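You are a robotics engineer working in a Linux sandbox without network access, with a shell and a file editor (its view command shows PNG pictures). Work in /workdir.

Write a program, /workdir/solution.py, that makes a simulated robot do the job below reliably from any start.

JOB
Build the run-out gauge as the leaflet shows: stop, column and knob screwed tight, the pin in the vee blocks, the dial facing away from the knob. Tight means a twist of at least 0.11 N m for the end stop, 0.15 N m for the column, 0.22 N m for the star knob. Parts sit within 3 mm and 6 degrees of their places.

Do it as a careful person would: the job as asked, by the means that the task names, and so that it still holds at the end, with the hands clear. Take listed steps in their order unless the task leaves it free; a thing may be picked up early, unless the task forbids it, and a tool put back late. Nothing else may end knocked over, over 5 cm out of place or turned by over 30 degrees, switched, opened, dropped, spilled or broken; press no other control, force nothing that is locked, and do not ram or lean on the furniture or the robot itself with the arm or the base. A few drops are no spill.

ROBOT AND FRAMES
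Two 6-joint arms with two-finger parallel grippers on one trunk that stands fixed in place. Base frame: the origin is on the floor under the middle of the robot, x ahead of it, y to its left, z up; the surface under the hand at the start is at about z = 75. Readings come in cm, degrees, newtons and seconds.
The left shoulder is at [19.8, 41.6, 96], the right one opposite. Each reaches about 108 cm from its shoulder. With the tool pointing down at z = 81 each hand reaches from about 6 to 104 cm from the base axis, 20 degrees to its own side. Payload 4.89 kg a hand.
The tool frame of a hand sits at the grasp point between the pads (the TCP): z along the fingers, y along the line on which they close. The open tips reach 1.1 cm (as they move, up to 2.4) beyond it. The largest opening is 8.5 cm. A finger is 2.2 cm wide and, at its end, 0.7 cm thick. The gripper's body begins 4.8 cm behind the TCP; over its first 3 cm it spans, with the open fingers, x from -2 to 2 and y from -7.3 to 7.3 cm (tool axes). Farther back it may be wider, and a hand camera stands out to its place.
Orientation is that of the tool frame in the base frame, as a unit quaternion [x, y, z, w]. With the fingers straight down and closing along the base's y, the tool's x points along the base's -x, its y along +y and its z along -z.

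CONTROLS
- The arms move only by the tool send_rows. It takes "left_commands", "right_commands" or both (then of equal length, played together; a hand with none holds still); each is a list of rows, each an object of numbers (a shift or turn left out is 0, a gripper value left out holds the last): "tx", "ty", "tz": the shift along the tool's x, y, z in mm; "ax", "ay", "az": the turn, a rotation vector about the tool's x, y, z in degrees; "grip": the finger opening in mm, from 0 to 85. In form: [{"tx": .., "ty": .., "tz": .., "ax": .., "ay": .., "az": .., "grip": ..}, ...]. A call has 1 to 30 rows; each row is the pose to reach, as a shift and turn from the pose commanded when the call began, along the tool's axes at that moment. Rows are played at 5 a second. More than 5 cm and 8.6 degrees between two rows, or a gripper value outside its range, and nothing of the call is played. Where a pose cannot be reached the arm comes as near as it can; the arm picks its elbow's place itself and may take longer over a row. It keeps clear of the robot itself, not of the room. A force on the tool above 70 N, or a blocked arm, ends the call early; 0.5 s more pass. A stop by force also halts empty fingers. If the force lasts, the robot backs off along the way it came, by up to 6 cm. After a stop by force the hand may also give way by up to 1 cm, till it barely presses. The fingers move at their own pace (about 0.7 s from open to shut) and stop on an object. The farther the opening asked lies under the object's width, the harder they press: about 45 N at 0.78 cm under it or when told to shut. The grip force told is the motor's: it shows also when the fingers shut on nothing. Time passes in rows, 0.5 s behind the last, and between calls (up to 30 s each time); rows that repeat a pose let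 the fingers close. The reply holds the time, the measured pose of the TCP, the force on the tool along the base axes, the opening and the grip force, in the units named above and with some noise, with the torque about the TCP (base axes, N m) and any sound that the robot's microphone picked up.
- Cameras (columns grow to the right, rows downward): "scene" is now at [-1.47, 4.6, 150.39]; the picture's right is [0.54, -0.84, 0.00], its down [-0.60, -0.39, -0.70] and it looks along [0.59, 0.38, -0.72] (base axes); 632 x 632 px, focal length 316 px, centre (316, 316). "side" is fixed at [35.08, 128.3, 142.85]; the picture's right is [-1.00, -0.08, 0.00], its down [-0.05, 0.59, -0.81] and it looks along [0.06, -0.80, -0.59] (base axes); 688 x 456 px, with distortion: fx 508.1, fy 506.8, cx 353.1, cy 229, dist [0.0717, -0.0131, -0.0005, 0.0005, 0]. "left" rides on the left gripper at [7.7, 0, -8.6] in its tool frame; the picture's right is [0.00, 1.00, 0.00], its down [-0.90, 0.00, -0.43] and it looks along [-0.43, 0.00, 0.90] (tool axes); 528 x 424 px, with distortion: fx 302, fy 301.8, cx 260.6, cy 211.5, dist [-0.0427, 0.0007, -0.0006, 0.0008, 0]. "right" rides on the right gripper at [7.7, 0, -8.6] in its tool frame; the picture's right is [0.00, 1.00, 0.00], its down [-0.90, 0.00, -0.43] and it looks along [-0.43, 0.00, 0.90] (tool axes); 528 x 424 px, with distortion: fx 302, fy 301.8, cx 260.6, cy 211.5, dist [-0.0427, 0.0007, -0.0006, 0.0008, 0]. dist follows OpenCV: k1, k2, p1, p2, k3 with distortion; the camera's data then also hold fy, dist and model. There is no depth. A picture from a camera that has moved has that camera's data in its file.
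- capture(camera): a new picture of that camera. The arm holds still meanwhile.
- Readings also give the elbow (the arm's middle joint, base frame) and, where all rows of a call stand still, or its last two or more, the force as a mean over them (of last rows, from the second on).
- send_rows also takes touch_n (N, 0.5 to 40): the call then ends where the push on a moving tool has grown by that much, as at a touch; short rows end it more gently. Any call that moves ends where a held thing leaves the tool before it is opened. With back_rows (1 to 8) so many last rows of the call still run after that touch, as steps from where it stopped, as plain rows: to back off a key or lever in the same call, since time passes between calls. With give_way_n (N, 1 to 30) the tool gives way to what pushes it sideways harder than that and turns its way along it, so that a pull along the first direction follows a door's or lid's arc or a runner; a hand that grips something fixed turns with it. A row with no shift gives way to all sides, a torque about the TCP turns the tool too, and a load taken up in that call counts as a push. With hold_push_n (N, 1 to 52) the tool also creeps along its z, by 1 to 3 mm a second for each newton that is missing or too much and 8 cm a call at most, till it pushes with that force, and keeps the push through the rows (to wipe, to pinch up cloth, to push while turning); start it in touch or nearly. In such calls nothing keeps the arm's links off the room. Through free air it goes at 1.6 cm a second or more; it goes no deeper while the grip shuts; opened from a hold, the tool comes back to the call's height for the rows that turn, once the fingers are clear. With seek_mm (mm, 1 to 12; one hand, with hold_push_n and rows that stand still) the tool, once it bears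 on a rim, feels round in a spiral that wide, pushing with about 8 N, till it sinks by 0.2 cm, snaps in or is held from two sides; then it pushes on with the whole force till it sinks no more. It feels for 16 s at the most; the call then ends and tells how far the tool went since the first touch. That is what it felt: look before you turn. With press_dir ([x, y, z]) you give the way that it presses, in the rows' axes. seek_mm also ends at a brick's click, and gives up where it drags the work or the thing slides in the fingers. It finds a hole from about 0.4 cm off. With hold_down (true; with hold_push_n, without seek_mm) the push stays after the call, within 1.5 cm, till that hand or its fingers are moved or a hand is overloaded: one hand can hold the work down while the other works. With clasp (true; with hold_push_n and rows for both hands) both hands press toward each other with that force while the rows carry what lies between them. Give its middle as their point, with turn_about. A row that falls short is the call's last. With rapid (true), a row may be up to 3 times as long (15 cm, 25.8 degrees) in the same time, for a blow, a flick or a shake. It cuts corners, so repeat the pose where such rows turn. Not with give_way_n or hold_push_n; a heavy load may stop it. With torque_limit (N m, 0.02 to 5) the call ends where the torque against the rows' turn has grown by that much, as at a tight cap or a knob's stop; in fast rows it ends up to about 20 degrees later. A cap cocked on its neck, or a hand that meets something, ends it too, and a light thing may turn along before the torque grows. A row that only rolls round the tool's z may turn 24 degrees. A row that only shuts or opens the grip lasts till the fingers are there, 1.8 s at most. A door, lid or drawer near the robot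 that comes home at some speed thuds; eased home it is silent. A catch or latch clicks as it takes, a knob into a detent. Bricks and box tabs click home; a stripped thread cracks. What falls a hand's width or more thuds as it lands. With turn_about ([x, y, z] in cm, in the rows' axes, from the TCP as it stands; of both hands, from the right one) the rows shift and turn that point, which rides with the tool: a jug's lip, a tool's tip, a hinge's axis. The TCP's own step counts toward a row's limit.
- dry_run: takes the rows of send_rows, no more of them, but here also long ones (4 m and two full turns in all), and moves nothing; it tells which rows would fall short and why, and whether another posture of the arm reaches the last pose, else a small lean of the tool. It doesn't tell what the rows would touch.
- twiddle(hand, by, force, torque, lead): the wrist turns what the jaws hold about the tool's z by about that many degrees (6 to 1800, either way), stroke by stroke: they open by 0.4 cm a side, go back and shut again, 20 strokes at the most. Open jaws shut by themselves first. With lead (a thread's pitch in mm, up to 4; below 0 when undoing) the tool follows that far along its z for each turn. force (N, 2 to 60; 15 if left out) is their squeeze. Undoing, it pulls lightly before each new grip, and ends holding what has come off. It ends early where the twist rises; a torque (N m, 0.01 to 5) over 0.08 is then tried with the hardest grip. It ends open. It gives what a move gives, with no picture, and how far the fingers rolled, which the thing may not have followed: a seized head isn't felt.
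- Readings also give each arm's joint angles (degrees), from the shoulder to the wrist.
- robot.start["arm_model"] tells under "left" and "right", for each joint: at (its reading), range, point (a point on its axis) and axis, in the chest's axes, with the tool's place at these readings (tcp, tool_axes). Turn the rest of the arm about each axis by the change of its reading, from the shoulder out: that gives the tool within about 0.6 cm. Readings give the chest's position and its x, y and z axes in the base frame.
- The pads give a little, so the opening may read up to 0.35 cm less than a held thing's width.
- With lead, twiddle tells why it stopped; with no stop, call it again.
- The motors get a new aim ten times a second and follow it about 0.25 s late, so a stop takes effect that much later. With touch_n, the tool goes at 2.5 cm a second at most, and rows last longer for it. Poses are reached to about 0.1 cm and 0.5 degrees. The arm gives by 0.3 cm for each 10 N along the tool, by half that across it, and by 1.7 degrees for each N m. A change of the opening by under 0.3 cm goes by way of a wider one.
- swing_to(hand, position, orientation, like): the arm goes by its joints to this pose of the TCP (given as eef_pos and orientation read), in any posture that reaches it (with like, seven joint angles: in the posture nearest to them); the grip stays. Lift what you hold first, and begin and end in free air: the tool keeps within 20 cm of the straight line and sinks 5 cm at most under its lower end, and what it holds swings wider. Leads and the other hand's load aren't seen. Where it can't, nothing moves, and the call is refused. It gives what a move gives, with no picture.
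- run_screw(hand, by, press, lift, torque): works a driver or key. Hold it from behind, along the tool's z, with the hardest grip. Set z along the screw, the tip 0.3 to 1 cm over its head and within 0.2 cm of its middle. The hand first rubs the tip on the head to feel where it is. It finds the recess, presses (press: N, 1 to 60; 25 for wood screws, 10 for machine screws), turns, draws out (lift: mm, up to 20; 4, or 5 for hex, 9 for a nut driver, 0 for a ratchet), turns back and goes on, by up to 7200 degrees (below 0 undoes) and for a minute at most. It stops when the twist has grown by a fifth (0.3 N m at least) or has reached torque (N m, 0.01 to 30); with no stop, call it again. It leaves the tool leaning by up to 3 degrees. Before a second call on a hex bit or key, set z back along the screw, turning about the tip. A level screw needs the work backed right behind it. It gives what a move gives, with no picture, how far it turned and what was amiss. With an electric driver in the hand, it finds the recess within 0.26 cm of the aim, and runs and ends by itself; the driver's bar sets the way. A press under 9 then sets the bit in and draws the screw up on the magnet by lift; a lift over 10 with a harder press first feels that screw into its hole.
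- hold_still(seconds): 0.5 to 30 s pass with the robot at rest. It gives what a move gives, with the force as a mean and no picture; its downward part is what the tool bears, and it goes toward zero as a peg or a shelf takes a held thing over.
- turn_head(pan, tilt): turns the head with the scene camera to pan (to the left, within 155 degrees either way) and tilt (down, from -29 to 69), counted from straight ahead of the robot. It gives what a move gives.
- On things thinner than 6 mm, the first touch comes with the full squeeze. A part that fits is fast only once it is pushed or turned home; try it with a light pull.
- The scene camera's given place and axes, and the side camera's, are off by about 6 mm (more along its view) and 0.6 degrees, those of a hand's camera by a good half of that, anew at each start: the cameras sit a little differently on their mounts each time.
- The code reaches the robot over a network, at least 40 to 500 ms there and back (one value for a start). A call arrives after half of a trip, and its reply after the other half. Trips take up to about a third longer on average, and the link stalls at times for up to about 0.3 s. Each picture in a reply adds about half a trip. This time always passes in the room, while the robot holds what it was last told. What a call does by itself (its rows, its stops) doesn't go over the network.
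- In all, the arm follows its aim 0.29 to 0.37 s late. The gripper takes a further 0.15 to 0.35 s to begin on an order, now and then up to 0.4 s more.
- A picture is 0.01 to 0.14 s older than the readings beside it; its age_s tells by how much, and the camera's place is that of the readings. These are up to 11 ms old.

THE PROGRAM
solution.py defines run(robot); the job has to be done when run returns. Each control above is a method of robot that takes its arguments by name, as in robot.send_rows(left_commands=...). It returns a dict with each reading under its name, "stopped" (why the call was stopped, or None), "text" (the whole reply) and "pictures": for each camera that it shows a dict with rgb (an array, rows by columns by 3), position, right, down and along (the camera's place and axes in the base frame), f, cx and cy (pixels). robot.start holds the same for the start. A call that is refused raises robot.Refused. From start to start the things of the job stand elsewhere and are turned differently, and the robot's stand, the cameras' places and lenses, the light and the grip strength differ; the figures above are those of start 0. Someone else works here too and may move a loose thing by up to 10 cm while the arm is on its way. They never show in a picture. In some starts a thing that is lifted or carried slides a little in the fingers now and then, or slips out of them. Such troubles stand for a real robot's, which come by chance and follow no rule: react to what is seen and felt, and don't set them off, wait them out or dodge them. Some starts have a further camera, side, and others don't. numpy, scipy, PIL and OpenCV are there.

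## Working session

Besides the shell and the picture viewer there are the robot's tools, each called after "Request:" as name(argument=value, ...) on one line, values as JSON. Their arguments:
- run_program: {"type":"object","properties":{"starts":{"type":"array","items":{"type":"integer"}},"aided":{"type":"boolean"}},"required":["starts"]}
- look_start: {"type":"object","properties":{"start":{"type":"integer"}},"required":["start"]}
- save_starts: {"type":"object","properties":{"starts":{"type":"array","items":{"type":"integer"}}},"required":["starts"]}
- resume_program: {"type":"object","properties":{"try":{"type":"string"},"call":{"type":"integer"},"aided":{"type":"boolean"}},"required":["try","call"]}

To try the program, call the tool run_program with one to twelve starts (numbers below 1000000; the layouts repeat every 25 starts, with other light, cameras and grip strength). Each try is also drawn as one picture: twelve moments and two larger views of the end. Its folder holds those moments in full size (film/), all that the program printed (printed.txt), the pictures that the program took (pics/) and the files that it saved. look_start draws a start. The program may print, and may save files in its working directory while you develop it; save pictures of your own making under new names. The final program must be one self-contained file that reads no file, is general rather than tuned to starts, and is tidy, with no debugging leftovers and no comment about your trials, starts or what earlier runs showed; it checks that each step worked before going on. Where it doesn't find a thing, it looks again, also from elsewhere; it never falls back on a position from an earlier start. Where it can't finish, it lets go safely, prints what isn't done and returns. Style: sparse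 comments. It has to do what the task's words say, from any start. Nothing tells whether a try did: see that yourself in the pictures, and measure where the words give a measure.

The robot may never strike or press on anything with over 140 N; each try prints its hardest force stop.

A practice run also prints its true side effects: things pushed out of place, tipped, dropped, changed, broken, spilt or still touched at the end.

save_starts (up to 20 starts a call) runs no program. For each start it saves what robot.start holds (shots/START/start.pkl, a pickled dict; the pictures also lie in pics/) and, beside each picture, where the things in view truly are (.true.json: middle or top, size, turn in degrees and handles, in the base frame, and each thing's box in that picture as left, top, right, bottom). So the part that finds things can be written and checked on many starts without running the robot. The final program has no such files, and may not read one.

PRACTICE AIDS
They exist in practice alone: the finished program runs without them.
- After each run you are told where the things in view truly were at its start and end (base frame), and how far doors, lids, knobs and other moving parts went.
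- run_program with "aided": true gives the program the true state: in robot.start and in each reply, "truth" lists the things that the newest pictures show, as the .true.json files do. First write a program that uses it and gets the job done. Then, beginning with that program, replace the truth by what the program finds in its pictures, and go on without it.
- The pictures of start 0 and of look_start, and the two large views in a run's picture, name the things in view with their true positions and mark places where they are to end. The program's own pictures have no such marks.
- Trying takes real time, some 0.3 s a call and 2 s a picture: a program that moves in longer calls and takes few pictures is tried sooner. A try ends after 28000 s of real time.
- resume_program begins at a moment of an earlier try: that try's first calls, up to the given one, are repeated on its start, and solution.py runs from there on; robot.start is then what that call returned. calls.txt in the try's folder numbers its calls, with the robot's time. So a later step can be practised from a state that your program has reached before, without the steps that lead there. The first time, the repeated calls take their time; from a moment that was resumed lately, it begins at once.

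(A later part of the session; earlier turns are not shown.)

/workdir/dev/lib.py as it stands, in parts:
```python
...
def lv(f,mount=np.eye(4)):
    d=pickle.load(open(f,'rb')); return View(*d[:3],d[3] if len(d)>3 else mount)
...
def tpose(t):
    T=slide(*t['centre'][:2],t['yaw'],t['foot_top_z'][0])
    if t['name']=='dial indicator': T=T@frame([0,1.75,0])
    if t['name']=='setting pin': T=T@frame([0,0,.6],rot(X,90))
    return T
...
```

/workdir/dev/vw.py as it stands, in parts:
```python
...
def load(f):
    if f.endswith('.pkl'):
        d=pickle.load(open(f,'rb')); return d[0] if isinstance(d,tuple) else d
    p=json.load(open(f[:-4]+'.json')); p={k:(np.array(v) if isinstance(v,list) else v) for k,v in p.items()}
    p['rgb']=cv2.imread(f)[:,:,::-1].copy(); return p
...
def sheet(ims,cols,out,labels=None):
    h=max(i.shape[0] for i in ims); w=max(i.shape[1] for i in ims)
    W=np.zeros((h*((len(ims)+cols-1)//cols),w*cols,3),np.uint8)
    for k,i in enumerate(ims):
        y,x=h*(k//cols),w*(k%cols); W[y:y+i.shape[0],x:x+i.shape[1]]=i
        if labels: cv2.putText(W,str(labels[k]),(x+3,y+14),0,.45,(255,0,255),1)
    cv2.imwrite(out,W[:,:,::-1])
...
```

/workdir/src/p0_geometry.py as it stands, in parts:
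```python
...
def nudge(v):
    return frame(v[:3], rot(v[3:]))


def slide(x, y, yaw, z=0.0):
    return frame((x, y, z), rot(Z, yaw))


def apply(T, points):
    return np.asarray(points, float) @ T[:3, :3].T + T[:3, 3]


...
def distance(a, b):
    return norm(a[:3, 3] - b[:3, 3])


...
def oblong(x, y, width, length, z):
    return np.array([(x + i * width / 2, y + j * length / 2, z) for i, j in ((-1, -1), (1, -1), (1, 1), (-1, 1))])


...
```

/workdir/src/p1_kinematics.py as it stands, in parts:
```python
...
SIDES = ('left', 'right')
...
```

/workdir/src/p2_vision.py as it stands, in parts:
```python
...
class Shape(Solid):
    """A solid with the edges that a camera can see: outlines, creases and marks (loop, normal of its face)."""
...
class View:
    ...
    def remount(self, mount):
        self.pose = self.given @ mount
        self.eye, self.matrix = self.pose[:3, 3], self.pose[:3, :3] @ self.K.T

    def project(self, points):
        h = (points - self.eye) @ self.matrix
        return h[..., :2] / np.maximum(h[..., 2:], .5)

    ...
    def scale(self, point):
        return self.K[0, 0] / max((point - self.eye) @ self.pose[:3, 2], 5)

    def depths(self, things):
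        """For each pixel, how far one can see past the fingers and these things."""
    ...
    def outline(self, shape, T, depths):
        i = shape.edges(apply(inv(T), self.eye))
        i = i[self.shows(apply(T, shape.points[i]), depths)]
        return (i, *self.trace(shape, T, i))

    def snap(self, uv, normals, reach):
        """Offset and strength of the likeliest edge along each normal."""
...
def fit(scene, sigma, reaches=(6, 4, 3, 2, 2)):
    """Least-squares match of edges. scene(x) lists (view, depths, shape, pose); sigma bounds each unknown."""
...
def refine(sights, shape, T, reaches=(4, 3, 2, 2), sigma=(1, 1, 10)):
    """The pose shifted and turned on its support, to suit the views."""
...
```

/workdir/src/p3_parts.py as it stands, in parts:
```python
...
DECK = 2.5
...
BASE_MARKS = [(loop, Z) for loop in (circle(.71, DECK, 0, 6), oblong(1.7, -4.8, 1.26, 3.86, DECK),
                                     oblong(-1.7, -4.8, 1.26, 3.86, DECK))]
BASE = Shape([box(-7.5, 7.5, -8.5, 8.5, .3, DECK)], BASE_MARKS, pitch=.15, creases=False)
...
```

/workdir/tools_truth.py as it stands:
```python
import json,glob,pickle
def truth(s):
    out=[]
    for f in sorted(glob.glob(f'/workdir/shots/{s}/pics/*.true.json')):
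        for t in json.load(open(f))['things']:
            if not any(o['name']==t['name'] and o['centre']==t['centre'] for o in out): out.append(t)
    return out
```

Request:
run_program(starts=[0,3,7,8,18,24], aided=true)

```text
start 0: the program ran to its end; ended at 79 s after 49 calls; force stops 0; side effects: none; picture: runs/011_start0/film.png
truly, at the start (base frame, cm): gauge base middle [46.0, 48.6, 76.8], turned 65.0 degrees; vee block middle [35.5, 67.7, 77.1], turned 8.0 degrees; vee block middle [25.9, 65.8, 77.1], turned 16.0 degrees; setting pin middle [40.2, 76.3, 75.6], turned 8.0 degrees; guide rod middle [51.8, 28.9, 79.6], turned -79.0 degrees; thick spacer middle [29.5, 52.4, 75.7], turned 40.0 degrees; thin spacer middle [61.1, 11.8, 75.5], turned -73.0 degrees; gauge arm middle [53.5, 76.4, 75.6], turned 150.0 degrees; washer middle [52.7, 24.2, 80.4], turned -79.0 degrees; stem bush middle [68.5, 9.0, 76.0], turned 22.0 degrees; dial indicator middle [47.9, 8.0, 75.8], turned -77.0 degrees; end stop middle [31.0, 68.9, 77.1], turned 72.0 degrees; column middle [30.8, 31.6, 79.1], turned 16.0 degrees; star knob middle [42.8, 30.2, 76.3], turned -166.0 degrees; parts holder middle [52.8, 23.5, 77.6], turned -79.0 degrees
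truly, at the end (base frame, cm): gauge base middle [46.0, 48.6, 76.8], turned 65.0 degrees; vee block middle [35.5, 67.7, 77.1], turned 8.0 degrees; vee block middle [25.9, 65.8, 77.1], turned 16.0 degrees; setting pin middle [40.2, 76.3, 75.6], turned 8.0 degrees; guide rod middle [51.8, 28.9, 79.6], turned -79.0 degrees; thick spacer middle [29.5, 52.4, 75.7], turned 40.0 degrees; thin spacer middle [61.1, 11.8, 75.5], turned -73.0 degrees; gauge arm middle [53.5, 76.4, 75.6], turned 150.0 degrees; washer middle [52.7, 24.2, 80.4], turned -79.0 degrees; stem bush middle [68.5, 9.0, 76.0], turned 22.0 degrees; dial indicator middle [47.9, 8.0, 75.8], turned -77.0 degrees; end stop middle [31.0, 68.9, 77.1], turned 72.0 degrees; column middle [30.8, 31.6, 79.1], turned 16.0 degrees; star knob middle [42.8, 30.2, 76.3], turned -166.0 degrees; leaflet middle [70.6, 42.2, 88.3], turned -92.0 degrees; parts holder middle [52.8, 23.5, 77.6], turned -79.0 degrees
t 78.9 62

start 3: the program ran to its end; ended at 141 s after 73 calls; force stops 0; side effects: none; picture: runs/011_start3/film.png
truly, at the start (base frame, cm): gauge base middle [77.5, -2.0, 76.8], turned 127.0 degrees; vee block middle [73.1, 14.2, 77.1], turned -71.0 degrees; vee block middle [80.4, 16.9, 77.1], turned -27.0 degrees; setting pin middle [86.5, 16.3, 75.6], turned -68.0 degrees; guide rod middle [69.1, -26.8, 79.6], turned -126.0 degrees; thick spacer middle [60.9, -5.5, 75.7], turned 125.0 degrees; thin spacer middle [53.7, -22.1, 75.5], turned -38.0 degrees; gauge arm middle [98.9, 10.5, 75.6], turned -45.0 degrees; washer middle [66.3, -30.6, 80.4], turned -126.0 degrees; stem bush middle [40.8, -18.8, 76.0], turned 99.0 degrees; dial indicator middle [66.8, -13.3, 75.8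], turned 74.0 degrees; end stop middle [102.6, 6.5, 77.1], turned -151.0 degrees; column middle [61.0, 3.8, 79.1], turned 104.0 degrees; star knob middle [54.3, -10.0, 76.3], turned 110.0 degrees; parts holder middle [65.8, -31.2, 77.6], turned -126.0 degrees
truly, at the end (base frame, cm): gauge base middle [77.5, -2.0, 76.8], turned 127.0 degrees; vee block middle [73.1, 14.2, 77.1], turned -71.0 degrees; vee block middle [80.4, 16.9, 77.1], turned -27.0 degrees; setting pin middle [86.5, 16.3, 75.6], turned -68.0 degrees; guide rod middle [69.1, -26.8, 79.6], turned -126.0 degrees; thick spacer middle [60.9, -5.5, 75.7], turned 125.0 degrees; thin spacer middle [53.7, -22.1, 75.5], turned -38.0 degrees; gauge arm middle [98.9, 10.5, 75.6], turned -45.0 degrees; washer middle [66.3, -30.6, 80.4], turned -126.0 degrees; stem bush middle [40.8, -18.8, 76.0], turned 99.0 degrees; dial indicator middle [66.8, -13.3, 75.8], turned 74.0 degrees; end stop middle [102.6, 6.5, 77.1], turned -151.0 degrees; column middle [61.0, 3.8, 79.1], turned 104.0 degrees; star knob middle [54.3, -10.0, 76.3], turned 110.0 degrees; leaflet middle [97.6, -25.2, 88.3], turned -135.0 degrees; parts holder middle [65.8, -31.2, 77.6], turned -126.0 degrees
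no view 3
t 140.4 101

start 7: the program ran to its end; ended at 161 s after 77 calls; force stops 0; side effects: none; picture: runs/011_start7/film.png
truly, at the start (base frame, cm): gauge base middle [42.8, 44.7, 76.8], turned -155.0 degrees; vee block middle [29.8, 66.9, 77.1], turned -4.0 degrees; vee block middle [35.1, 79.2, 77.1], turned -25.0 degrees; setting pin middle [37.9, 70.8, 75.6], turned 21.0 degrees; guide rod middle [47.8, 27.5, 79.6], turned -84.0 degrees; thick spacer middle [33.7, 27.3, 75.7], turned -63.0 degrees; thin spacer middle [23.3, 15.4, 75.5], turned -92.0 degrees; gauge arm middle [53.4, 66.7, 75.6], turned 145.0 degrees; washer middle [48.3, 22.7, 80.4], turned -84.0 degrees; stem bush middle [69.1, 30.5, 76.0], turned 100.0 degrees; dial indicator middle [37.0, 16.5, 75.8], turned 42.0 degrees; end stop middle [43.3, 63.3, 77.1], turned -11.0 degrees; column middle [49.8, 79.5, 79.1], turned 119.0 degrees; star knob middle [25.7, 59.6, 76.3], turned 30.0 degrees; parts holder middle [48.4, 22.0, 77.6], turned -84.0 degrees; leaflet middle [73.0, 55.3, 88.3], turned -86.0 degrees
truly, at the end (base frame, cm): gauge base middle [42.8, 44.7, 76.8], turned -155.0 degrees; vee block middle [29.8, 66.9, 77.1], turned -4.0 degrees; vee block middle [35.1, 79.2, 77.1], turned -25.0 degrees; setting pin middle [37.9, 70.8, 75.6], turned 21.0 degrees; guide rod middle [47.8, 27.5, 79.6], turned -84.0 degrees; thick spacer middle [33.7, 27.3, 75.7], turned -63.0 degrees; thin spacer middle [23.3, 15.4, 75.5], turned -92.0 degrees; gauge arm middle [53.4, 66.7, 75.6], turned 145.0 degrees; washer middle [48.3, 22.7, 80.4], turned -84.0 degrees; stem bush middle [69.1, 30.5, 76.0], turned 100.0 degrees; dial indicator middle [37.0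, 16.5, 75.8], turned 42.0 degrees; end stop middle [43.3, 63.3, 77.1], turned -11.0 degrees; column middle [49.8, 79.5, 79.1], turned 119.0 degrees; star knob middle [25.7, 59.6, 76.3], turned 30.0 degrees; parts holder middle [48.4, 22.0, 77.6], turned -84.0 degrees; leaflet middle [73.0, 55.3, 88.3], turned -86.0 degrees
t 160.7 108

start 8: the program ran to its end; ended at 84 s after 49 calls; force stops 0; side effects: none; picture: runs/011_start8/film.png
truly, at the start (base frame, cm): gauge base middle [53.5, 45.6, 76.8], turned 93.0 degrees; vee block middle [52.8, 69.8, 77.1], turned 9.0 degrees; vee block middle [43.2, 69.7, 77.1], turned 15.0 degrees; setting pin middle [41.4, 58.9, 75.6], turned 16.0 degrees; guide rod middle [52.3, 14.7, 79.6], turned -88.0 degrees; thick spacer middle [41.3, 36.8, 75.7], turned -146.0 degrees; thin spacer middle [40.2, 47.7, 75.5], turned 89.0 degrees; gauge arm middle [56.5, 81.1, 75.6], turned -92.0 degrees; washer middle [52.4, 9.9, 80.4], turned -88.0 degrees; stem bush middle [45.4, 1.0, 76.0], turned 85.0 degrees; dial indicator middle [72.1, 18.0, 76.1], turned -56.0 degrees; end stop middle [56.9, 58.9, 77.1], turned -164.0 degrees; column middle [62.2, 60.4, 79.1], turned -146.0 degrees; star knob middle [57.8, 25.1, 76.3], turned -5.0 degrees; parts holder middle [52.5, 9.2, 77.6], turned -88.0 degrees; outer plate middle [61.0, 97.4, 77.0], turned 0.0 degrees
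truly, at the end (base frame, cm): gauge base middle [53.5, 45.6, 76.8], turned 93.0 degrees; vee block middle [52.8, 69.8, 77.1], turned 9.0 degrees; vee block middle [43.2, 69.7, 77.1], turned 15.0 degrees; setting pin middle [41.4, 58.9, 75.6], turned 16.0 degrees; guide rod middle [52.3, 14.7, 79.6], turned -88.0 degrees; thick spacer middle [41.3, 36.8, 75.7], turned -146.0 degrees; thin spacer middle [40.2, 47.7, 75.5], turned 89.0 degrees; gauge arm middle [56.5, 81.1, 75.6], turned -92.0 degrees; washer middle [52.4, 9.9, 80.4], turned -88.0 degrees; stem bush middle [45.4, 1.0, 76.0], turned 85.0 degrees; dial indicator middle [72.1, 18.0, 76.1], turned -56.0 degrees; end stop middle [56.9, 58.9, 77.1], turned -164.0 degrees; column middle [62.2, 60.4, 79.1], turned -146.0 degrees; star knob middle [57.8, 25.1, 76.3], turned -5.0 degrees; leaflet middle [76.3, 37.7, 88.3], turned -88.0 degrees; parts holder middle [52.5, 9.2, 77.6], turned -88.0 degrees
t 83.2 65

start 18: the program ran to its end; ended at 162 s after 76 calls; force stops 0; side effects: none; picture: runs/011_start18/film.png
truly, at the start (base frame, cm): gauge base middle [70.7, -17.0, 76.8], turned -135.0 degrees; vee block middle [83.5, 2.1, 77.1], turned -68.0 degrees; vee block middle [88.8, 17.6, 77.1], turned -17.0 degrees; setting pin middle [89.5, -7.0, 75.6], turned -57.0 degrees; guide rod middle [61.0, -32.0, 79.6], turned -136.0 degrees; thick spacer middle [51.1, -19.3, 75.7], turned -32.0 degrees; thin spacer middle [47.7, -15.8, 75.5], turned -168.0 degrees; gauge arm middle [82.6, -22.8, 75.6], turned 128.0 degrees; washer middle [57.5, -35.3, 80.4], turned -136.0 degrees; stem bush middle [57.6, -9.1, 76.0], turned -138.0 degrees; dial indicator middle [65.5, -51.1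, 75.8], turned -89.0 degrees; end stop middle [89.8, -13.0, 77.1], turned -51.0 degrees; column middle [96.8, 7.1, 79.1], turned -99.0 degrees; star knob middle [43.3, -32.8, 76.3], turned 64.0 degrees; parts holder middle [57.0, -35.8, 77.6], turned -136.0 degrees; leaflet middle [92.3, -38.0, 88.3], turned -132.0 degrees
truly, at the end (base frame, cm): gauge base middle [70.7, -17.0, 76.8], turned -135.0 degrees; vee block middle [83.5, 2.1, 77.1], turned -68.0 degrees; vee block middle [88.8, 17.6, 77.1], turned -17.0 degrees; setting pin middle [89.5, -7.0, 75.6], turned -57.0 degrees; guide rod middle [61.0, -32.0, 79.6], turned -136.0 degrees; thick spacer middle [51.1, -19.3, 75.7], turned -32.0 degrees; thin spacer middle [47.7, -15.8, 75.5], turned -168.0 degrees; gauge arm middle [82.6, -22.8, 75.6], turned 128.0 degrees; washer middle [57.5, -35.3, 80.4], turned -136.0 degrees; stem bush middle [57.6, -9.1, 76.0], turned -138.0 degrees; dial indicator middle [65.5, -51.1, 75.8], turned -89.0 degrees; end stop middle [89.8, -13.0, 77.1], turned -51.0 degrees; column middle [96.8, 7.1, 79.1], turned -99.0 degrees; star knob middle [43.3, -32.8, 76.3], turned 64.0 degrees; parts holder middle [57.0, -35.8, 77.6], turned -136.0 degrees; leaflet middle [92.3, -38.0, 88.3], turned -132.0 degrees
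t 161.2 100

start 24: the program ran to its end; ended at 152 s after 73 calls; force stops 0; side effects: none; picture: runs/011_start24/film.png
truly, at the start (base frame, cm): gauge base middle [75.3, -22.1, 76.8], turned 51.0 degrees; vee block middle [82.4, 18.1, 77.1], turned -70.0 degrees; vee block middle [98.9, 10.0, 77.1], turned -44.0 degrees; setting pin middle [80.3, 4.4, 75.6], turned -29.0 degrees; guide rod middle [56.1, -21.9, 79.6], turned -125.0 degrees; thick spacer middle [70.6, -34.3, 75.7], turned -6.0 degrees; thin spacer middle [49.8, -41.2, 75.5], turned -84.0 degrees; gauge arm middle [89.3, -4.9, 75.6], turned -84.0 degrees; washer middle [53.4, -25.8, 80.4], turned -125.0 degrees; stem bush middle [58.0, -40.3, 76.0], turned 173.0 degrees; dial indicator middle [51.7, -14.1, 75.8], turned 148.0 degrees; end stop middle [56.4, -4.7, 77.1], turned -130.0 degrees; column middle [96.9, 20.1, 79.1], turned 117.0 degrees; star knob middle [63.4, 4.4, 76.3], turned 99.0 degrees; parts holder middle [53.0, -26.4, 77.6], turned -125.0 degrees
truly, at the end (base frame, cm): gauge base middle [75.3, -22.1, 76.8], turned 51.0 degrees; vee block middle [82.4, 18.1, 77.1], turned -70.0 degrees; vee block middle [98.9, 10.0, 77.1], turned -44.0 degrees; setting pin middle [80.3, 4.4, 75.6], turned -29.0 degrees; guide rod middle [56.1, -21.9, 79.6], turned -125.0 degrees; thick spacer middle [70.6, -34.3, 75.7], turned -6.0 degrees; thin spacer middle [49.8, -41.2, 75.5], turned -84.0 degrees; gauge arm middle [89.3, -4.9, 75.6], turned -84.0 degrees; washer middle [53.4, -25.8, 80.4], turned -125.0 degrees; stem bush middle [58.0, -40.3, 76.0], turned 173.0 degrees; dial indicator middle [51.7, -14.1, 75.8], turned 148.0 degrees; end stop middle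 [56.4, -4.7, 77.1], turned -130.0 degrees; column middle [96.9, 20.1, 79.1], turned 117.0 degrees; star knob middle [63.4, 4.4, 76.3], turned 99.0 degrees; leaflet middle [98.4, -32.4, 88.3], turned -130.0 degrees; parts holder middle [53.0, -26.4, 77.6], turned -125.0 degrees
no view 2
t 150.8 94
```

```bash
cd /workdir && python - <<'EOF'
exec(open('/workdir/dev/lib.py').read())
ims=[];lab=[]
for s in (0,8,3,18):
    for k in range(6):
        f=f'runs/011_start{s}/survey{k}.pkl'
        try: ims.append(cv2.resize(np.ascontiguousarray(pickle.load(open(f,'rb'))[0]['rgb'][::-1,::-1]),None,fx=.9,fy=.9,interpolation=cv2.INTER_AREA)); lab.append(f'{s}:{k}')
        except FileNotFoundError: pass
sheet(ims[:20],4,'pics/a.png',lab)
EOF
```

```text
(no output)
```

View /workdir/pics/a.png

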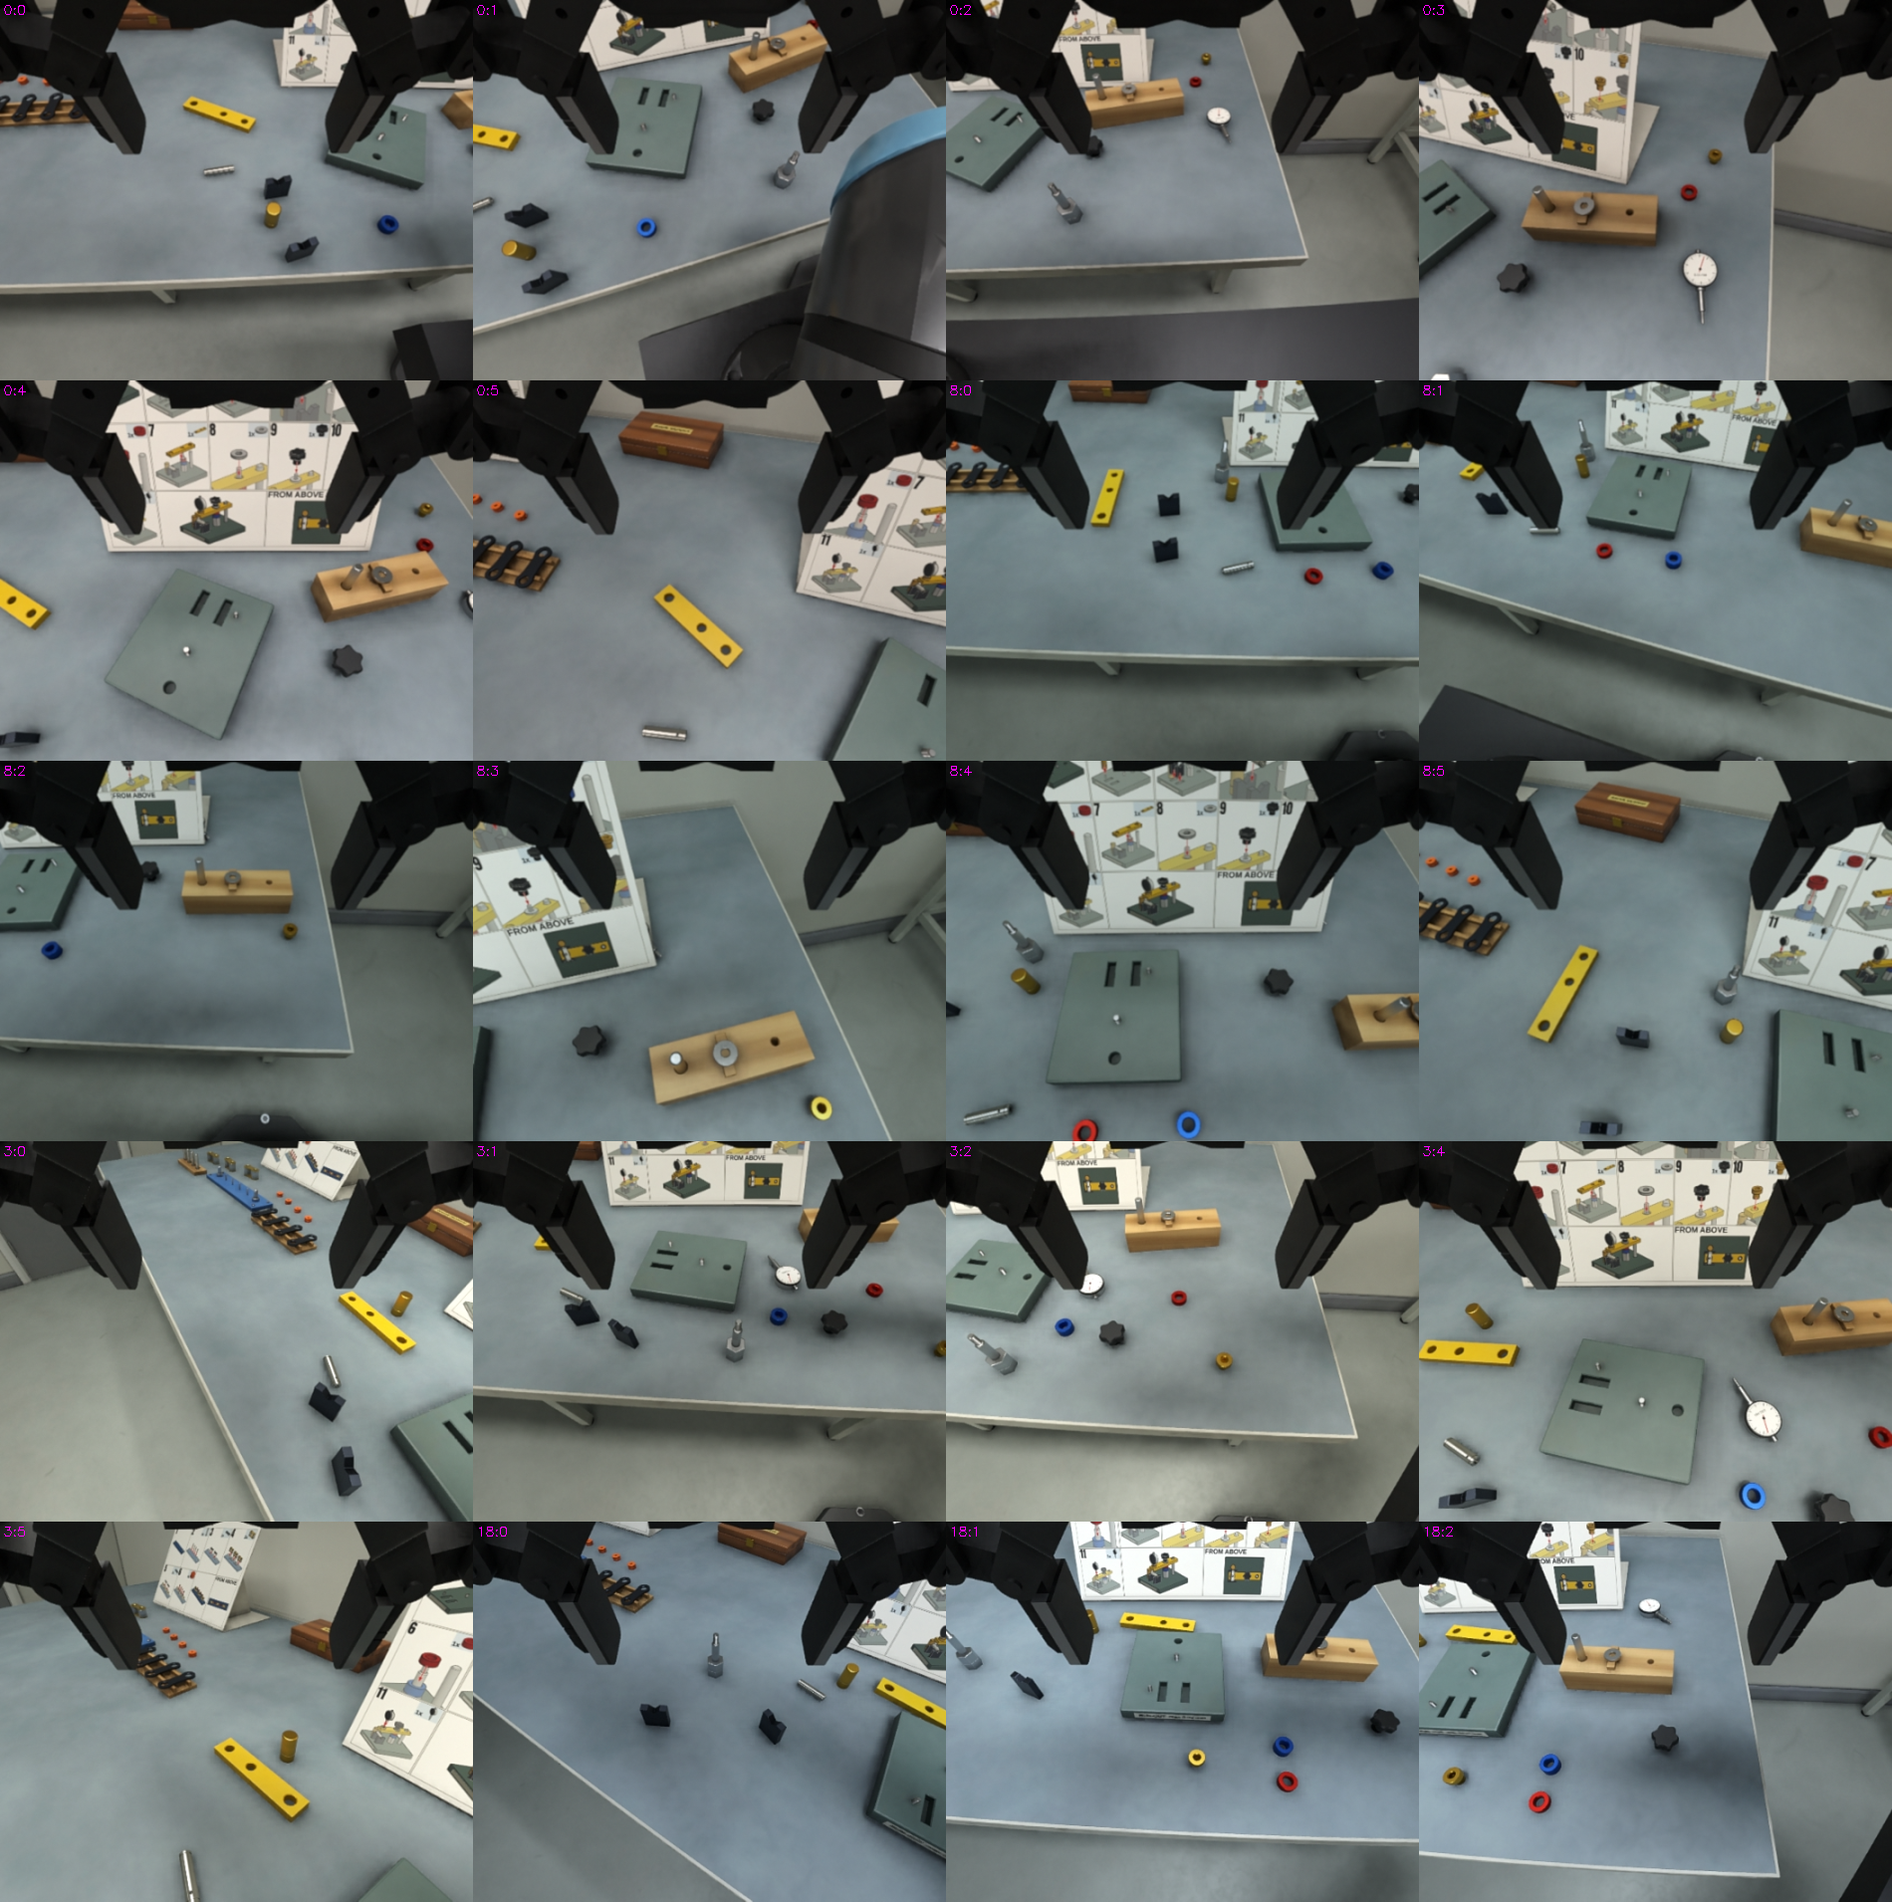

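```bash
cd /workdir && cat > dev/t_cal2.py <<'EOF'
exec(open('/workdir/dev/lib.py').read())
import copy
MK=copy.copy(BASE); MK.weights=BASE.weights*np.where(BASE.marked,1,1e-3)
for s in (0,3,7,8,18,24):
    d=f'runs/011_start{s}/'; TT={t['name']:tpose(t) for t in pickle.load(open(d+'truth.pkl','rb'))}
    B0=TT['gauge base']
    for side in SIDES:
        V=[lv(f) for f in sorted(glob.glob(d+f'cal{side}*.pkl'))]
        if not V: continue
        D=[v.depths([]) for v in V]; t0=time.time()
        def scene(x,sh=MK):
            for v in V: v.remount(nudge(x[4:]))
            return [(v,dd,sh,B0@slide(*x[:4])) for v,dd in zip(V,D)]
        x=fit(scene,[1,1,3,1,.4,.4,.4,.5,.5,.5],(12,8,6,4,3,2,2)); B=scene(x)[0][3]
        res={}
        for v,dd in zip(V,D):
            i,uv,n=v.outline(BASE,B,dd); o,w=v.snap(uv,n,3); P=BASE.points[i]
            c=v.project(apply(B,BASE.centre)); out=np.sign(((uv-c)*n).sum(1)); sc=np.array([v.scale(p) for p in apply(B,P)])
            for name,m in (('mark',BASE.marked[i]),('top',~BASE.marked[i]&(P[:,2]>2.49)),('bottom',P[:,2]<.31)):
                res.setdefault(name,[]).extend(((o*out/sc if name!='mark' else abs(o))[m&(w>.3)]).tolist())
        print(s,side,len(V),x,{k:np.percentile(a,[25,50,75]).round(2).tolist() for k,a in res.items()},'%.1f'%(time.time()-t0))
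        pickle.dump((nudge(x[4:]),B),open(d+f'mount{side}.pkl','wb'))
EOF
python dev/t_cal2.py
```

```text
0 left 8 [-0.05 -0.01 -0.14 -0.02 -0.15  0.24 -0.38 -0.27 -0.09  0.08] {'mark': [0.14, 0.32, 0.52], 'top': [-0.13, -0.11, -0.09], 'bottom': [-0.12, -0.02, 0.03]} 0.3
3 left 8 [ 0.05  0.01  0.12  0.02 -0.03  0.01  0.3   0.17 -0.12 -0.17] {'mark': [0.15, 0.38, 0.82], 'top': [-0.13, -0.11, -0.08], 'bottom': [-0.11, -0.09, -0.05]} 0.3
3 right 8 [-0.   -0.01  0.18 -0.01 -0.21  0.1   0.19 -0.03  0.18  0.04] {'mark': [0.14, 0.35, 0.75], 'top': [-0.13, -0.12, -0.1], 'bottom': [-0.09, -0.05, -0.01]} 0.3
7 left 8 [ 0.02 -0.03  0.23 -0.01 -0.06  0.17  0.69  0.04 -0.03  0.07] {'mark': [0.15, 0.34, 0.59], 'top': [-0.13, -0.12, -0.09], 'bottom': [-0.14, -0.05, -0.03]} 0.2
7 right 8 [-0.03 -0.04  0.33  0.05  0.16  0.35  0.49  0.29  0.19  0.08] {'mark': [0.15, 0.34, 0.63], 'top': [-0.13, -0.11, -0.09], 'bottom': [-0.1, -0.03, 0.03]} 0.2
8 left 8 [ 0.05 -0.08  0.15  0.05 -0.14  0.25  0.05  0.24  0.15 -0.19] {'mark': [0.16, 0.34, 0.66], 'top': [-0.12, -0.11, -0.09], 'bottom': [-0.06, -0.02, 0.0]} 0.2
18 left 8 [ 0.05  0.02 -0.06  0.07 -0.08 -0.09  0.24 -0.28 -0.36 -0.23] {'mark': [0.12, 0.3, 0.63], 'top': [-0.14, -0.12, -0.1], 'bottom': [-0.08, -0.05, -0.02]} 0.3
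18 right 8 [ 0.02 -0.04  0.08  0.07 -0.02 -0.24 -0.26 -0.52 -0.26 -0.12] {'mark': [0.14, 0.35, 0.57], 'top': [-0.13, -0.11, -0.08], 'bottom': [-0.14, -0.04, -0.02]} 0.3
24 left 8 [ 0.03  0.    0.27 -0.01 -0.09 -0.41  0.13 -0.44  0.    0.46] {'mark': [0.14, 0.34, 0.65], 'top': [-0.13, -0.11, -0.08], 'bottom': [-0.09, -0.07, -0.06]} 0.3
24 right 8 [ 0.01 -0.04  0.5   0.04  0.14 -0.22  0.69  0.01  0.36 -0.49] {'mark': [0.15, 0.35, 0.65], 'top': [-0.13, -0.11, -0.09], 'bottom': [-0.04, -0.03, 0.06]} 0.3
```

```bash
cd /workdir && cat > dev/t_cal3.py <<'EOF'
exec(open('/workdir/dev/lib.py').read())
def mk(r,corner=.0,hx=7.5,hy=8.5):
    P=[]
    for a in (0,30,60,90):
        i=r*(1-np.cos(np.radians(a))); z=r*(1-np.sin(np.radians(a)))
        P+=[oblong(0,0,2*(hx-i),2*(hy-i),DECK-z),oblong(0,0,2*(hx-i),2*(hy-i),.3+z)]
    sh=Shape([np.vstack(P)],BASE_MARKS,pitch=.15,creases=False)
    corner=(abs(sh.points[:,:2])>[hx-.6,hy-.6]).all(1)
    sh.weights=sh.weights*np.where(sh.marked,1,np.where((sh.points[:,2]>2)&~corner,.5,.01)); return sh
data=[]
for s in (0,3,7,8,18,24):
    d=f'runs/011_start{s}/'; TT={t['name']:tpose(t) for t in pickle.load(open(d+'truth.pkl','rb'))}
    for side in SIDES:
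        V=[lv(f) for f in sorted(glob.glob(d+f'cal{side}*.pkl'))]
        if V: data.append((s,side,V,TT['gauge base']))
for r,sz,sf in ((.3,1,1e-4),(.3,1,2),(.3,1e-4,2),(.3,1e-4,1e-4)):
  MK=mk(r); print(r,sz,sf)
  for s,side,V,B0 in data:
        D=[v.depths([]) for v in V]
        for v in V: v.K0=getattr(v,'K0',v.K.copy())
        def scene(x,sh=MK):
            for v in V: v.K=v.K0@np.diag([1+x[10]/100,1+x[10]/100,1]); v.remount(nudge(x[4:10]))
            return [(v,dd,sh,B0@slide(*x[:4])) for v,dd in zip(V,D)]
        x=fit(scene,[1,1,3,sz,.4,.4,.4,.5,.5,.5,sf],(12,8,6,4,3,2,2)); B=scene(x)[0][3]
        res={}; per=[]
        for v,dd in zip(V,D):
            i,uv,n=v.outline(MK,B,dd); o,w=v.snap(uv,n,3); P=MK.points[i]
            c=v.project(apply(B,BASE.centre)); out=np.sign(((uv-c)*n).sum(1))
            for name,m in (('mark',MK.marked[i]),('top',~MK.marked[i]&(P[:,2]>2))):
                res.setdefault(name,[]).extend(((o*out if name!='mark' else abs(o))[m&(w>.3)]).tolist())
            per.append(distance(refine([(v,dd)],MK,B,(2,2)),B))
        print('  ',s,side[0],x,*[np.percentile(a,[25,50,75]).round(2) for k,a in res.items()],'%.3f'%np.mean(per))
EOF
python dev/t_cal3.py
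```

```text
0.3 1 0.0001
   0 l [-0.06 -0.01 -0.11 -0.03 -0.2   0.27 -0.37 -0.15  0.06  0.1   0.  ] [0.13 0.32 0.54] [-0.36 -0.05  0.23] 0.018
   3 l [ 0.06  0.01  0.09  0.01 -0.05  0.03  0.29  0.27 -0.07 -0.16  0.  ] [0.16 0.38 0.81] [-0.31  0.    0.19] 0.024
   3 r [ 0.   -0.    0.16 -0.04 -0.19  0.13  0.2   0.12  0.12  0.02  0.  ] [0.14 0.34 0.75] [-0.24 -0.02  0.17] 0.016
   7 l [ 0.02 -0.03  0.27 -0.01 -0.07  0.22  0.68  0.2  -0.    0.05  0.  ] [0.16 0.36 0.61] [-0.37 -0.02  0.19] 0.018
   7 r [-0.02 -0.04  0.33  0.06  0.12  0.41  0.48  0.46  0.31  0.09 -0.  ] [0.14 0.34 0.62] [-0.22  0.01  0.18] 0.009
   8 l [ 0.05 -0.09  0.16  0.04 -0.17  0.29  0.07  0.37  0.22 -0.19 -0.  ] [0.16 0.33 0.68] [-0.21  0.02  0.2 ] 0.015
   18 l [ 0.05  0.02 -0.04  0.05 -0.09 -0.06  0.24 -0.17 -0.34 -0.25 -0.  ] [0.13 0.31 0.66] [-0.26 -0.04  0.17] 0.014
   18 r [ 0.02 -0.04  0.08  0.07 -0.03 -0.19 -0.27 -0.38 -0.24 -0.11  0.  ] [0.16 0.36 0.58] [-0.27  0.    0.22] 0.015
   24 l [ 0.03 -0.    0.27 -0.06 -0.11 -0.31  0.12 -0.06  0.07  0.48  0.  ] [0.17 0.36 0.67] [-0.28 -0.01  0.17] 0.015
   24 r [ 0.   -0.04  0.49  0.03  0.16 -0.12  0.68  0.33  0.3  -0.47 -0.  ] [0.17 0.37 0.66] [-0.29 -0.03  0.15] 0.013
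0.3 1 2
   0 l [-0.06 -0.   -0.11 -0.03 -0.2   0.27 -0.39 -0.15  0.05  0.1   0.09] [0.13 0.31 0.54] [-0.35 -0.04  0.23] 0.018
   3 l [ 0.06  0.01  0.11  0.01 -0.05 -0.01  0.16  0.16 -0.05 -0.18  0.81] [0.16 0.38 0.81] [-0.33 -0.    0.18] 0.024
   3 r [ 0.   -0.    0.16 -0.04 -0.19  0.13  0.17  0.1   0.12  0.03  0.18] [0.14 0.34 0.75] [-0.24 -0.02  0.18] 0.016
   7 l [ 0.02 -0.03  0.25 -0.01 -0.06  0.16  0.44  0.01 -0.03  0.07  1.32] [0.15 0.38 0.64] [-0.36 -0.03  0.16] 0.020
   7 r [-0.02 -0.04  0.33  0.06  0.13  0.41  0.48  0.46  0.3   0.09  0.02] [0.14 0.34 0.62] [-0.22  0.01  0.18] 0.009
   8 l [ 0.05 -0.09  0.16  0.04 -0.17  0.3   0.16  0.42  0.22 -0.19 -0.51] [0.15 0.33 0.69] [-0.2   0.01  0.19] 0.014
   18 l [ 0.05  0.02 -0.05  0.05 -0.09 -0.03  0.36 -0.07 -0.34 -0.25 -0.64] [0.13 0.31 0.64] [-0.24 -0.03  0.17] 0.014
   18 r [ 0.02 -0.04  0.08  0.07 -0.03 -0.22 -0.42 -0.49 -0.24 -0.11  0.79] [0.16 0.36 0.57] [-0.27 -0.    0.19] 0.014
   24 l [ 0.03  0.    0.26 -0.05 -0.11 -0.32  0.07 -0.1   0.07  0.48  0.25] [0.17 0.37 0.67] [-0.29 -0.02  0.17] 0.016
   24 r [ 0.   -0.04  0.48  0.03  0.16 -0.11  0.74  0.38  0.3  -0.47 -0.4 ] [0.17 0.37 0.65] [-0.27 -0.02  0.14] 0.013
0.3 0.0001 2
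   0 l [-0.06 -0.01 -0.1  -0.   -0.2   0.28 -0.41 -0.16  0.08  0.09  0.06] [0.14 0.32 0.55] [-0.35 -0.06  0.23] 0.019
   3 l [ 0.06  0.01  0.11  0.   -0.05 -0.01  0.17  0.16 -0.05 -0.18  0.79] [0.17 0.39 0.83] [-0.33 -0.    0.18] 0.024
   3 r [ 0.   -0.01  0.16 -0.   -0.19  0.13  0.07  0.04  0.12  0.03  0.52] [0.13 0.34 0.76] [-0.27 -0.01  0.18] 0.016
   7 l [ 0.02 -0.03  0.24 -0.   -0.06  0.17  0.43 -0.01 -0.03  0.08  1.34] [0.16 0.37 0.65] [-0.37 -0.03  0.16] 0.020
   7 r [-0.03 -0.05  0.27  0.    0.14  0.4   0.53  0.51  0.25  0.13  0.01] [0.16 0.35 0.67] [-0.2   0.03  0.21] 0.013
   8 l [ 0.05 -0.08  0.16  0.   -0.17  0.29  0.2   0.44  0.22 -0.19 -0.5 ] [0.17 0.35 0.67] [-0.2   0.02  0.22] 0.017
   18 l [ 0.05  0.02 -0.03  0.   -0.08 -0.04  0.43 -0.03 -0.35 -0.26 -0.87] [0.13 0.33 0.64] [-0.24 -0.02  0.17] 0.013
   18 r [ 0.02 -0.04  0.1   0.   -0.03 -0.23 -0.34 -0.42 -0.24 -0.13  0.7 ] [0.16 0.36 0.65] [-0.26  0.    0.23] 0.016
   24 l [ 0.03  0.01  0.26 -0.   -0.12 -0.36 -0.14 -0.29  0.09  0.48  1.16] [0.16 0.37 0.67] [-0.29 -0.02  0.16] 0.019
   24 r [ 0.   -0.04  0.47  0.    0.16 -0.11  0.77  0.4   0.29 -0.45 -0.39] [0.18 0.38 0.67] [-0.27 -0.02  0.15] 0.014
0.3 0.0001 0.0001
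   0 l [-0.06 -0.01 -0.09 -0.   -0.2   0.28 -0.4  -0.16  0.08  0.08  0.  ] [0.14 0.32 0.54] [-0.36 -0.07  0.23] 0.019
   3 l [ 0.06  0.01  0.1   0.   -0.05  0.03  0.3   0.28 -0.07 -0.16  0.  ] [0.17 0.39 0.79] [-0.31  0.01  0.2 ] 0.024
   3 r [ 0.   -0.01  0.16 -0.   -0.19  0.15  0.17  0.1   0.13  0.03  0.  ] [0.13 0.34 0.75] [-0.27 -0.01  0.18] 0.016
   7 l [ 0.02 -0.03  0.27 -0.   -0.07  0.23  0.66  0.19 -0.    0.05  0.  ] [0.18 0.37 0.62] [-0.38 -0.03  0.19] 0.018
   7 r [-0.03 -0.05  0.27  0.    0.14  0.4   0.53  0.51  0.25  0.13 -0.  ] [0.15 0.35 0.69] [-0.21  0.03  0.21] 0.012
   8 l [ 0.05 -0.08  0.16  0.   -0.17  0.27  0.11  0.38  0.22 -0.2  -0.  ] [0.17 0.35 0.68] [-0.21  0.03  0.23] 0.018
   18 l [ 0.05  0.02 -0.03  0.   -0.09 -0.08  0.29 -0.16 -0.34 -0.26 -0.  ] [0.14 0.34 0.66] [-0.24 -0.03  0.17] 0.015
   18 r [ 0.02 -0.04  0.09  0.   -0.03 -0.21 -0.21 -0.33 -0.24 -0.12  0.  ] [0.16 0.37 0.65] [-0.25  0.01  0.24] 0.017
   24 l [ 0.03  0.    0.26 -0.   -0.11 -0.29  0.07 -0.09  0.06  0.48  0.  ] [0.17 0.38 0.67] [-0.3  -0.03  0.16] 0.019
   24 r [ 0.   -0.04  0.47  0.    0.16 -0.13  0.7   0.35  0.29 -0.46 -0.  ] [0.18 0.38 0.66] [-0.28 -0.02  0.15] 0.015
```

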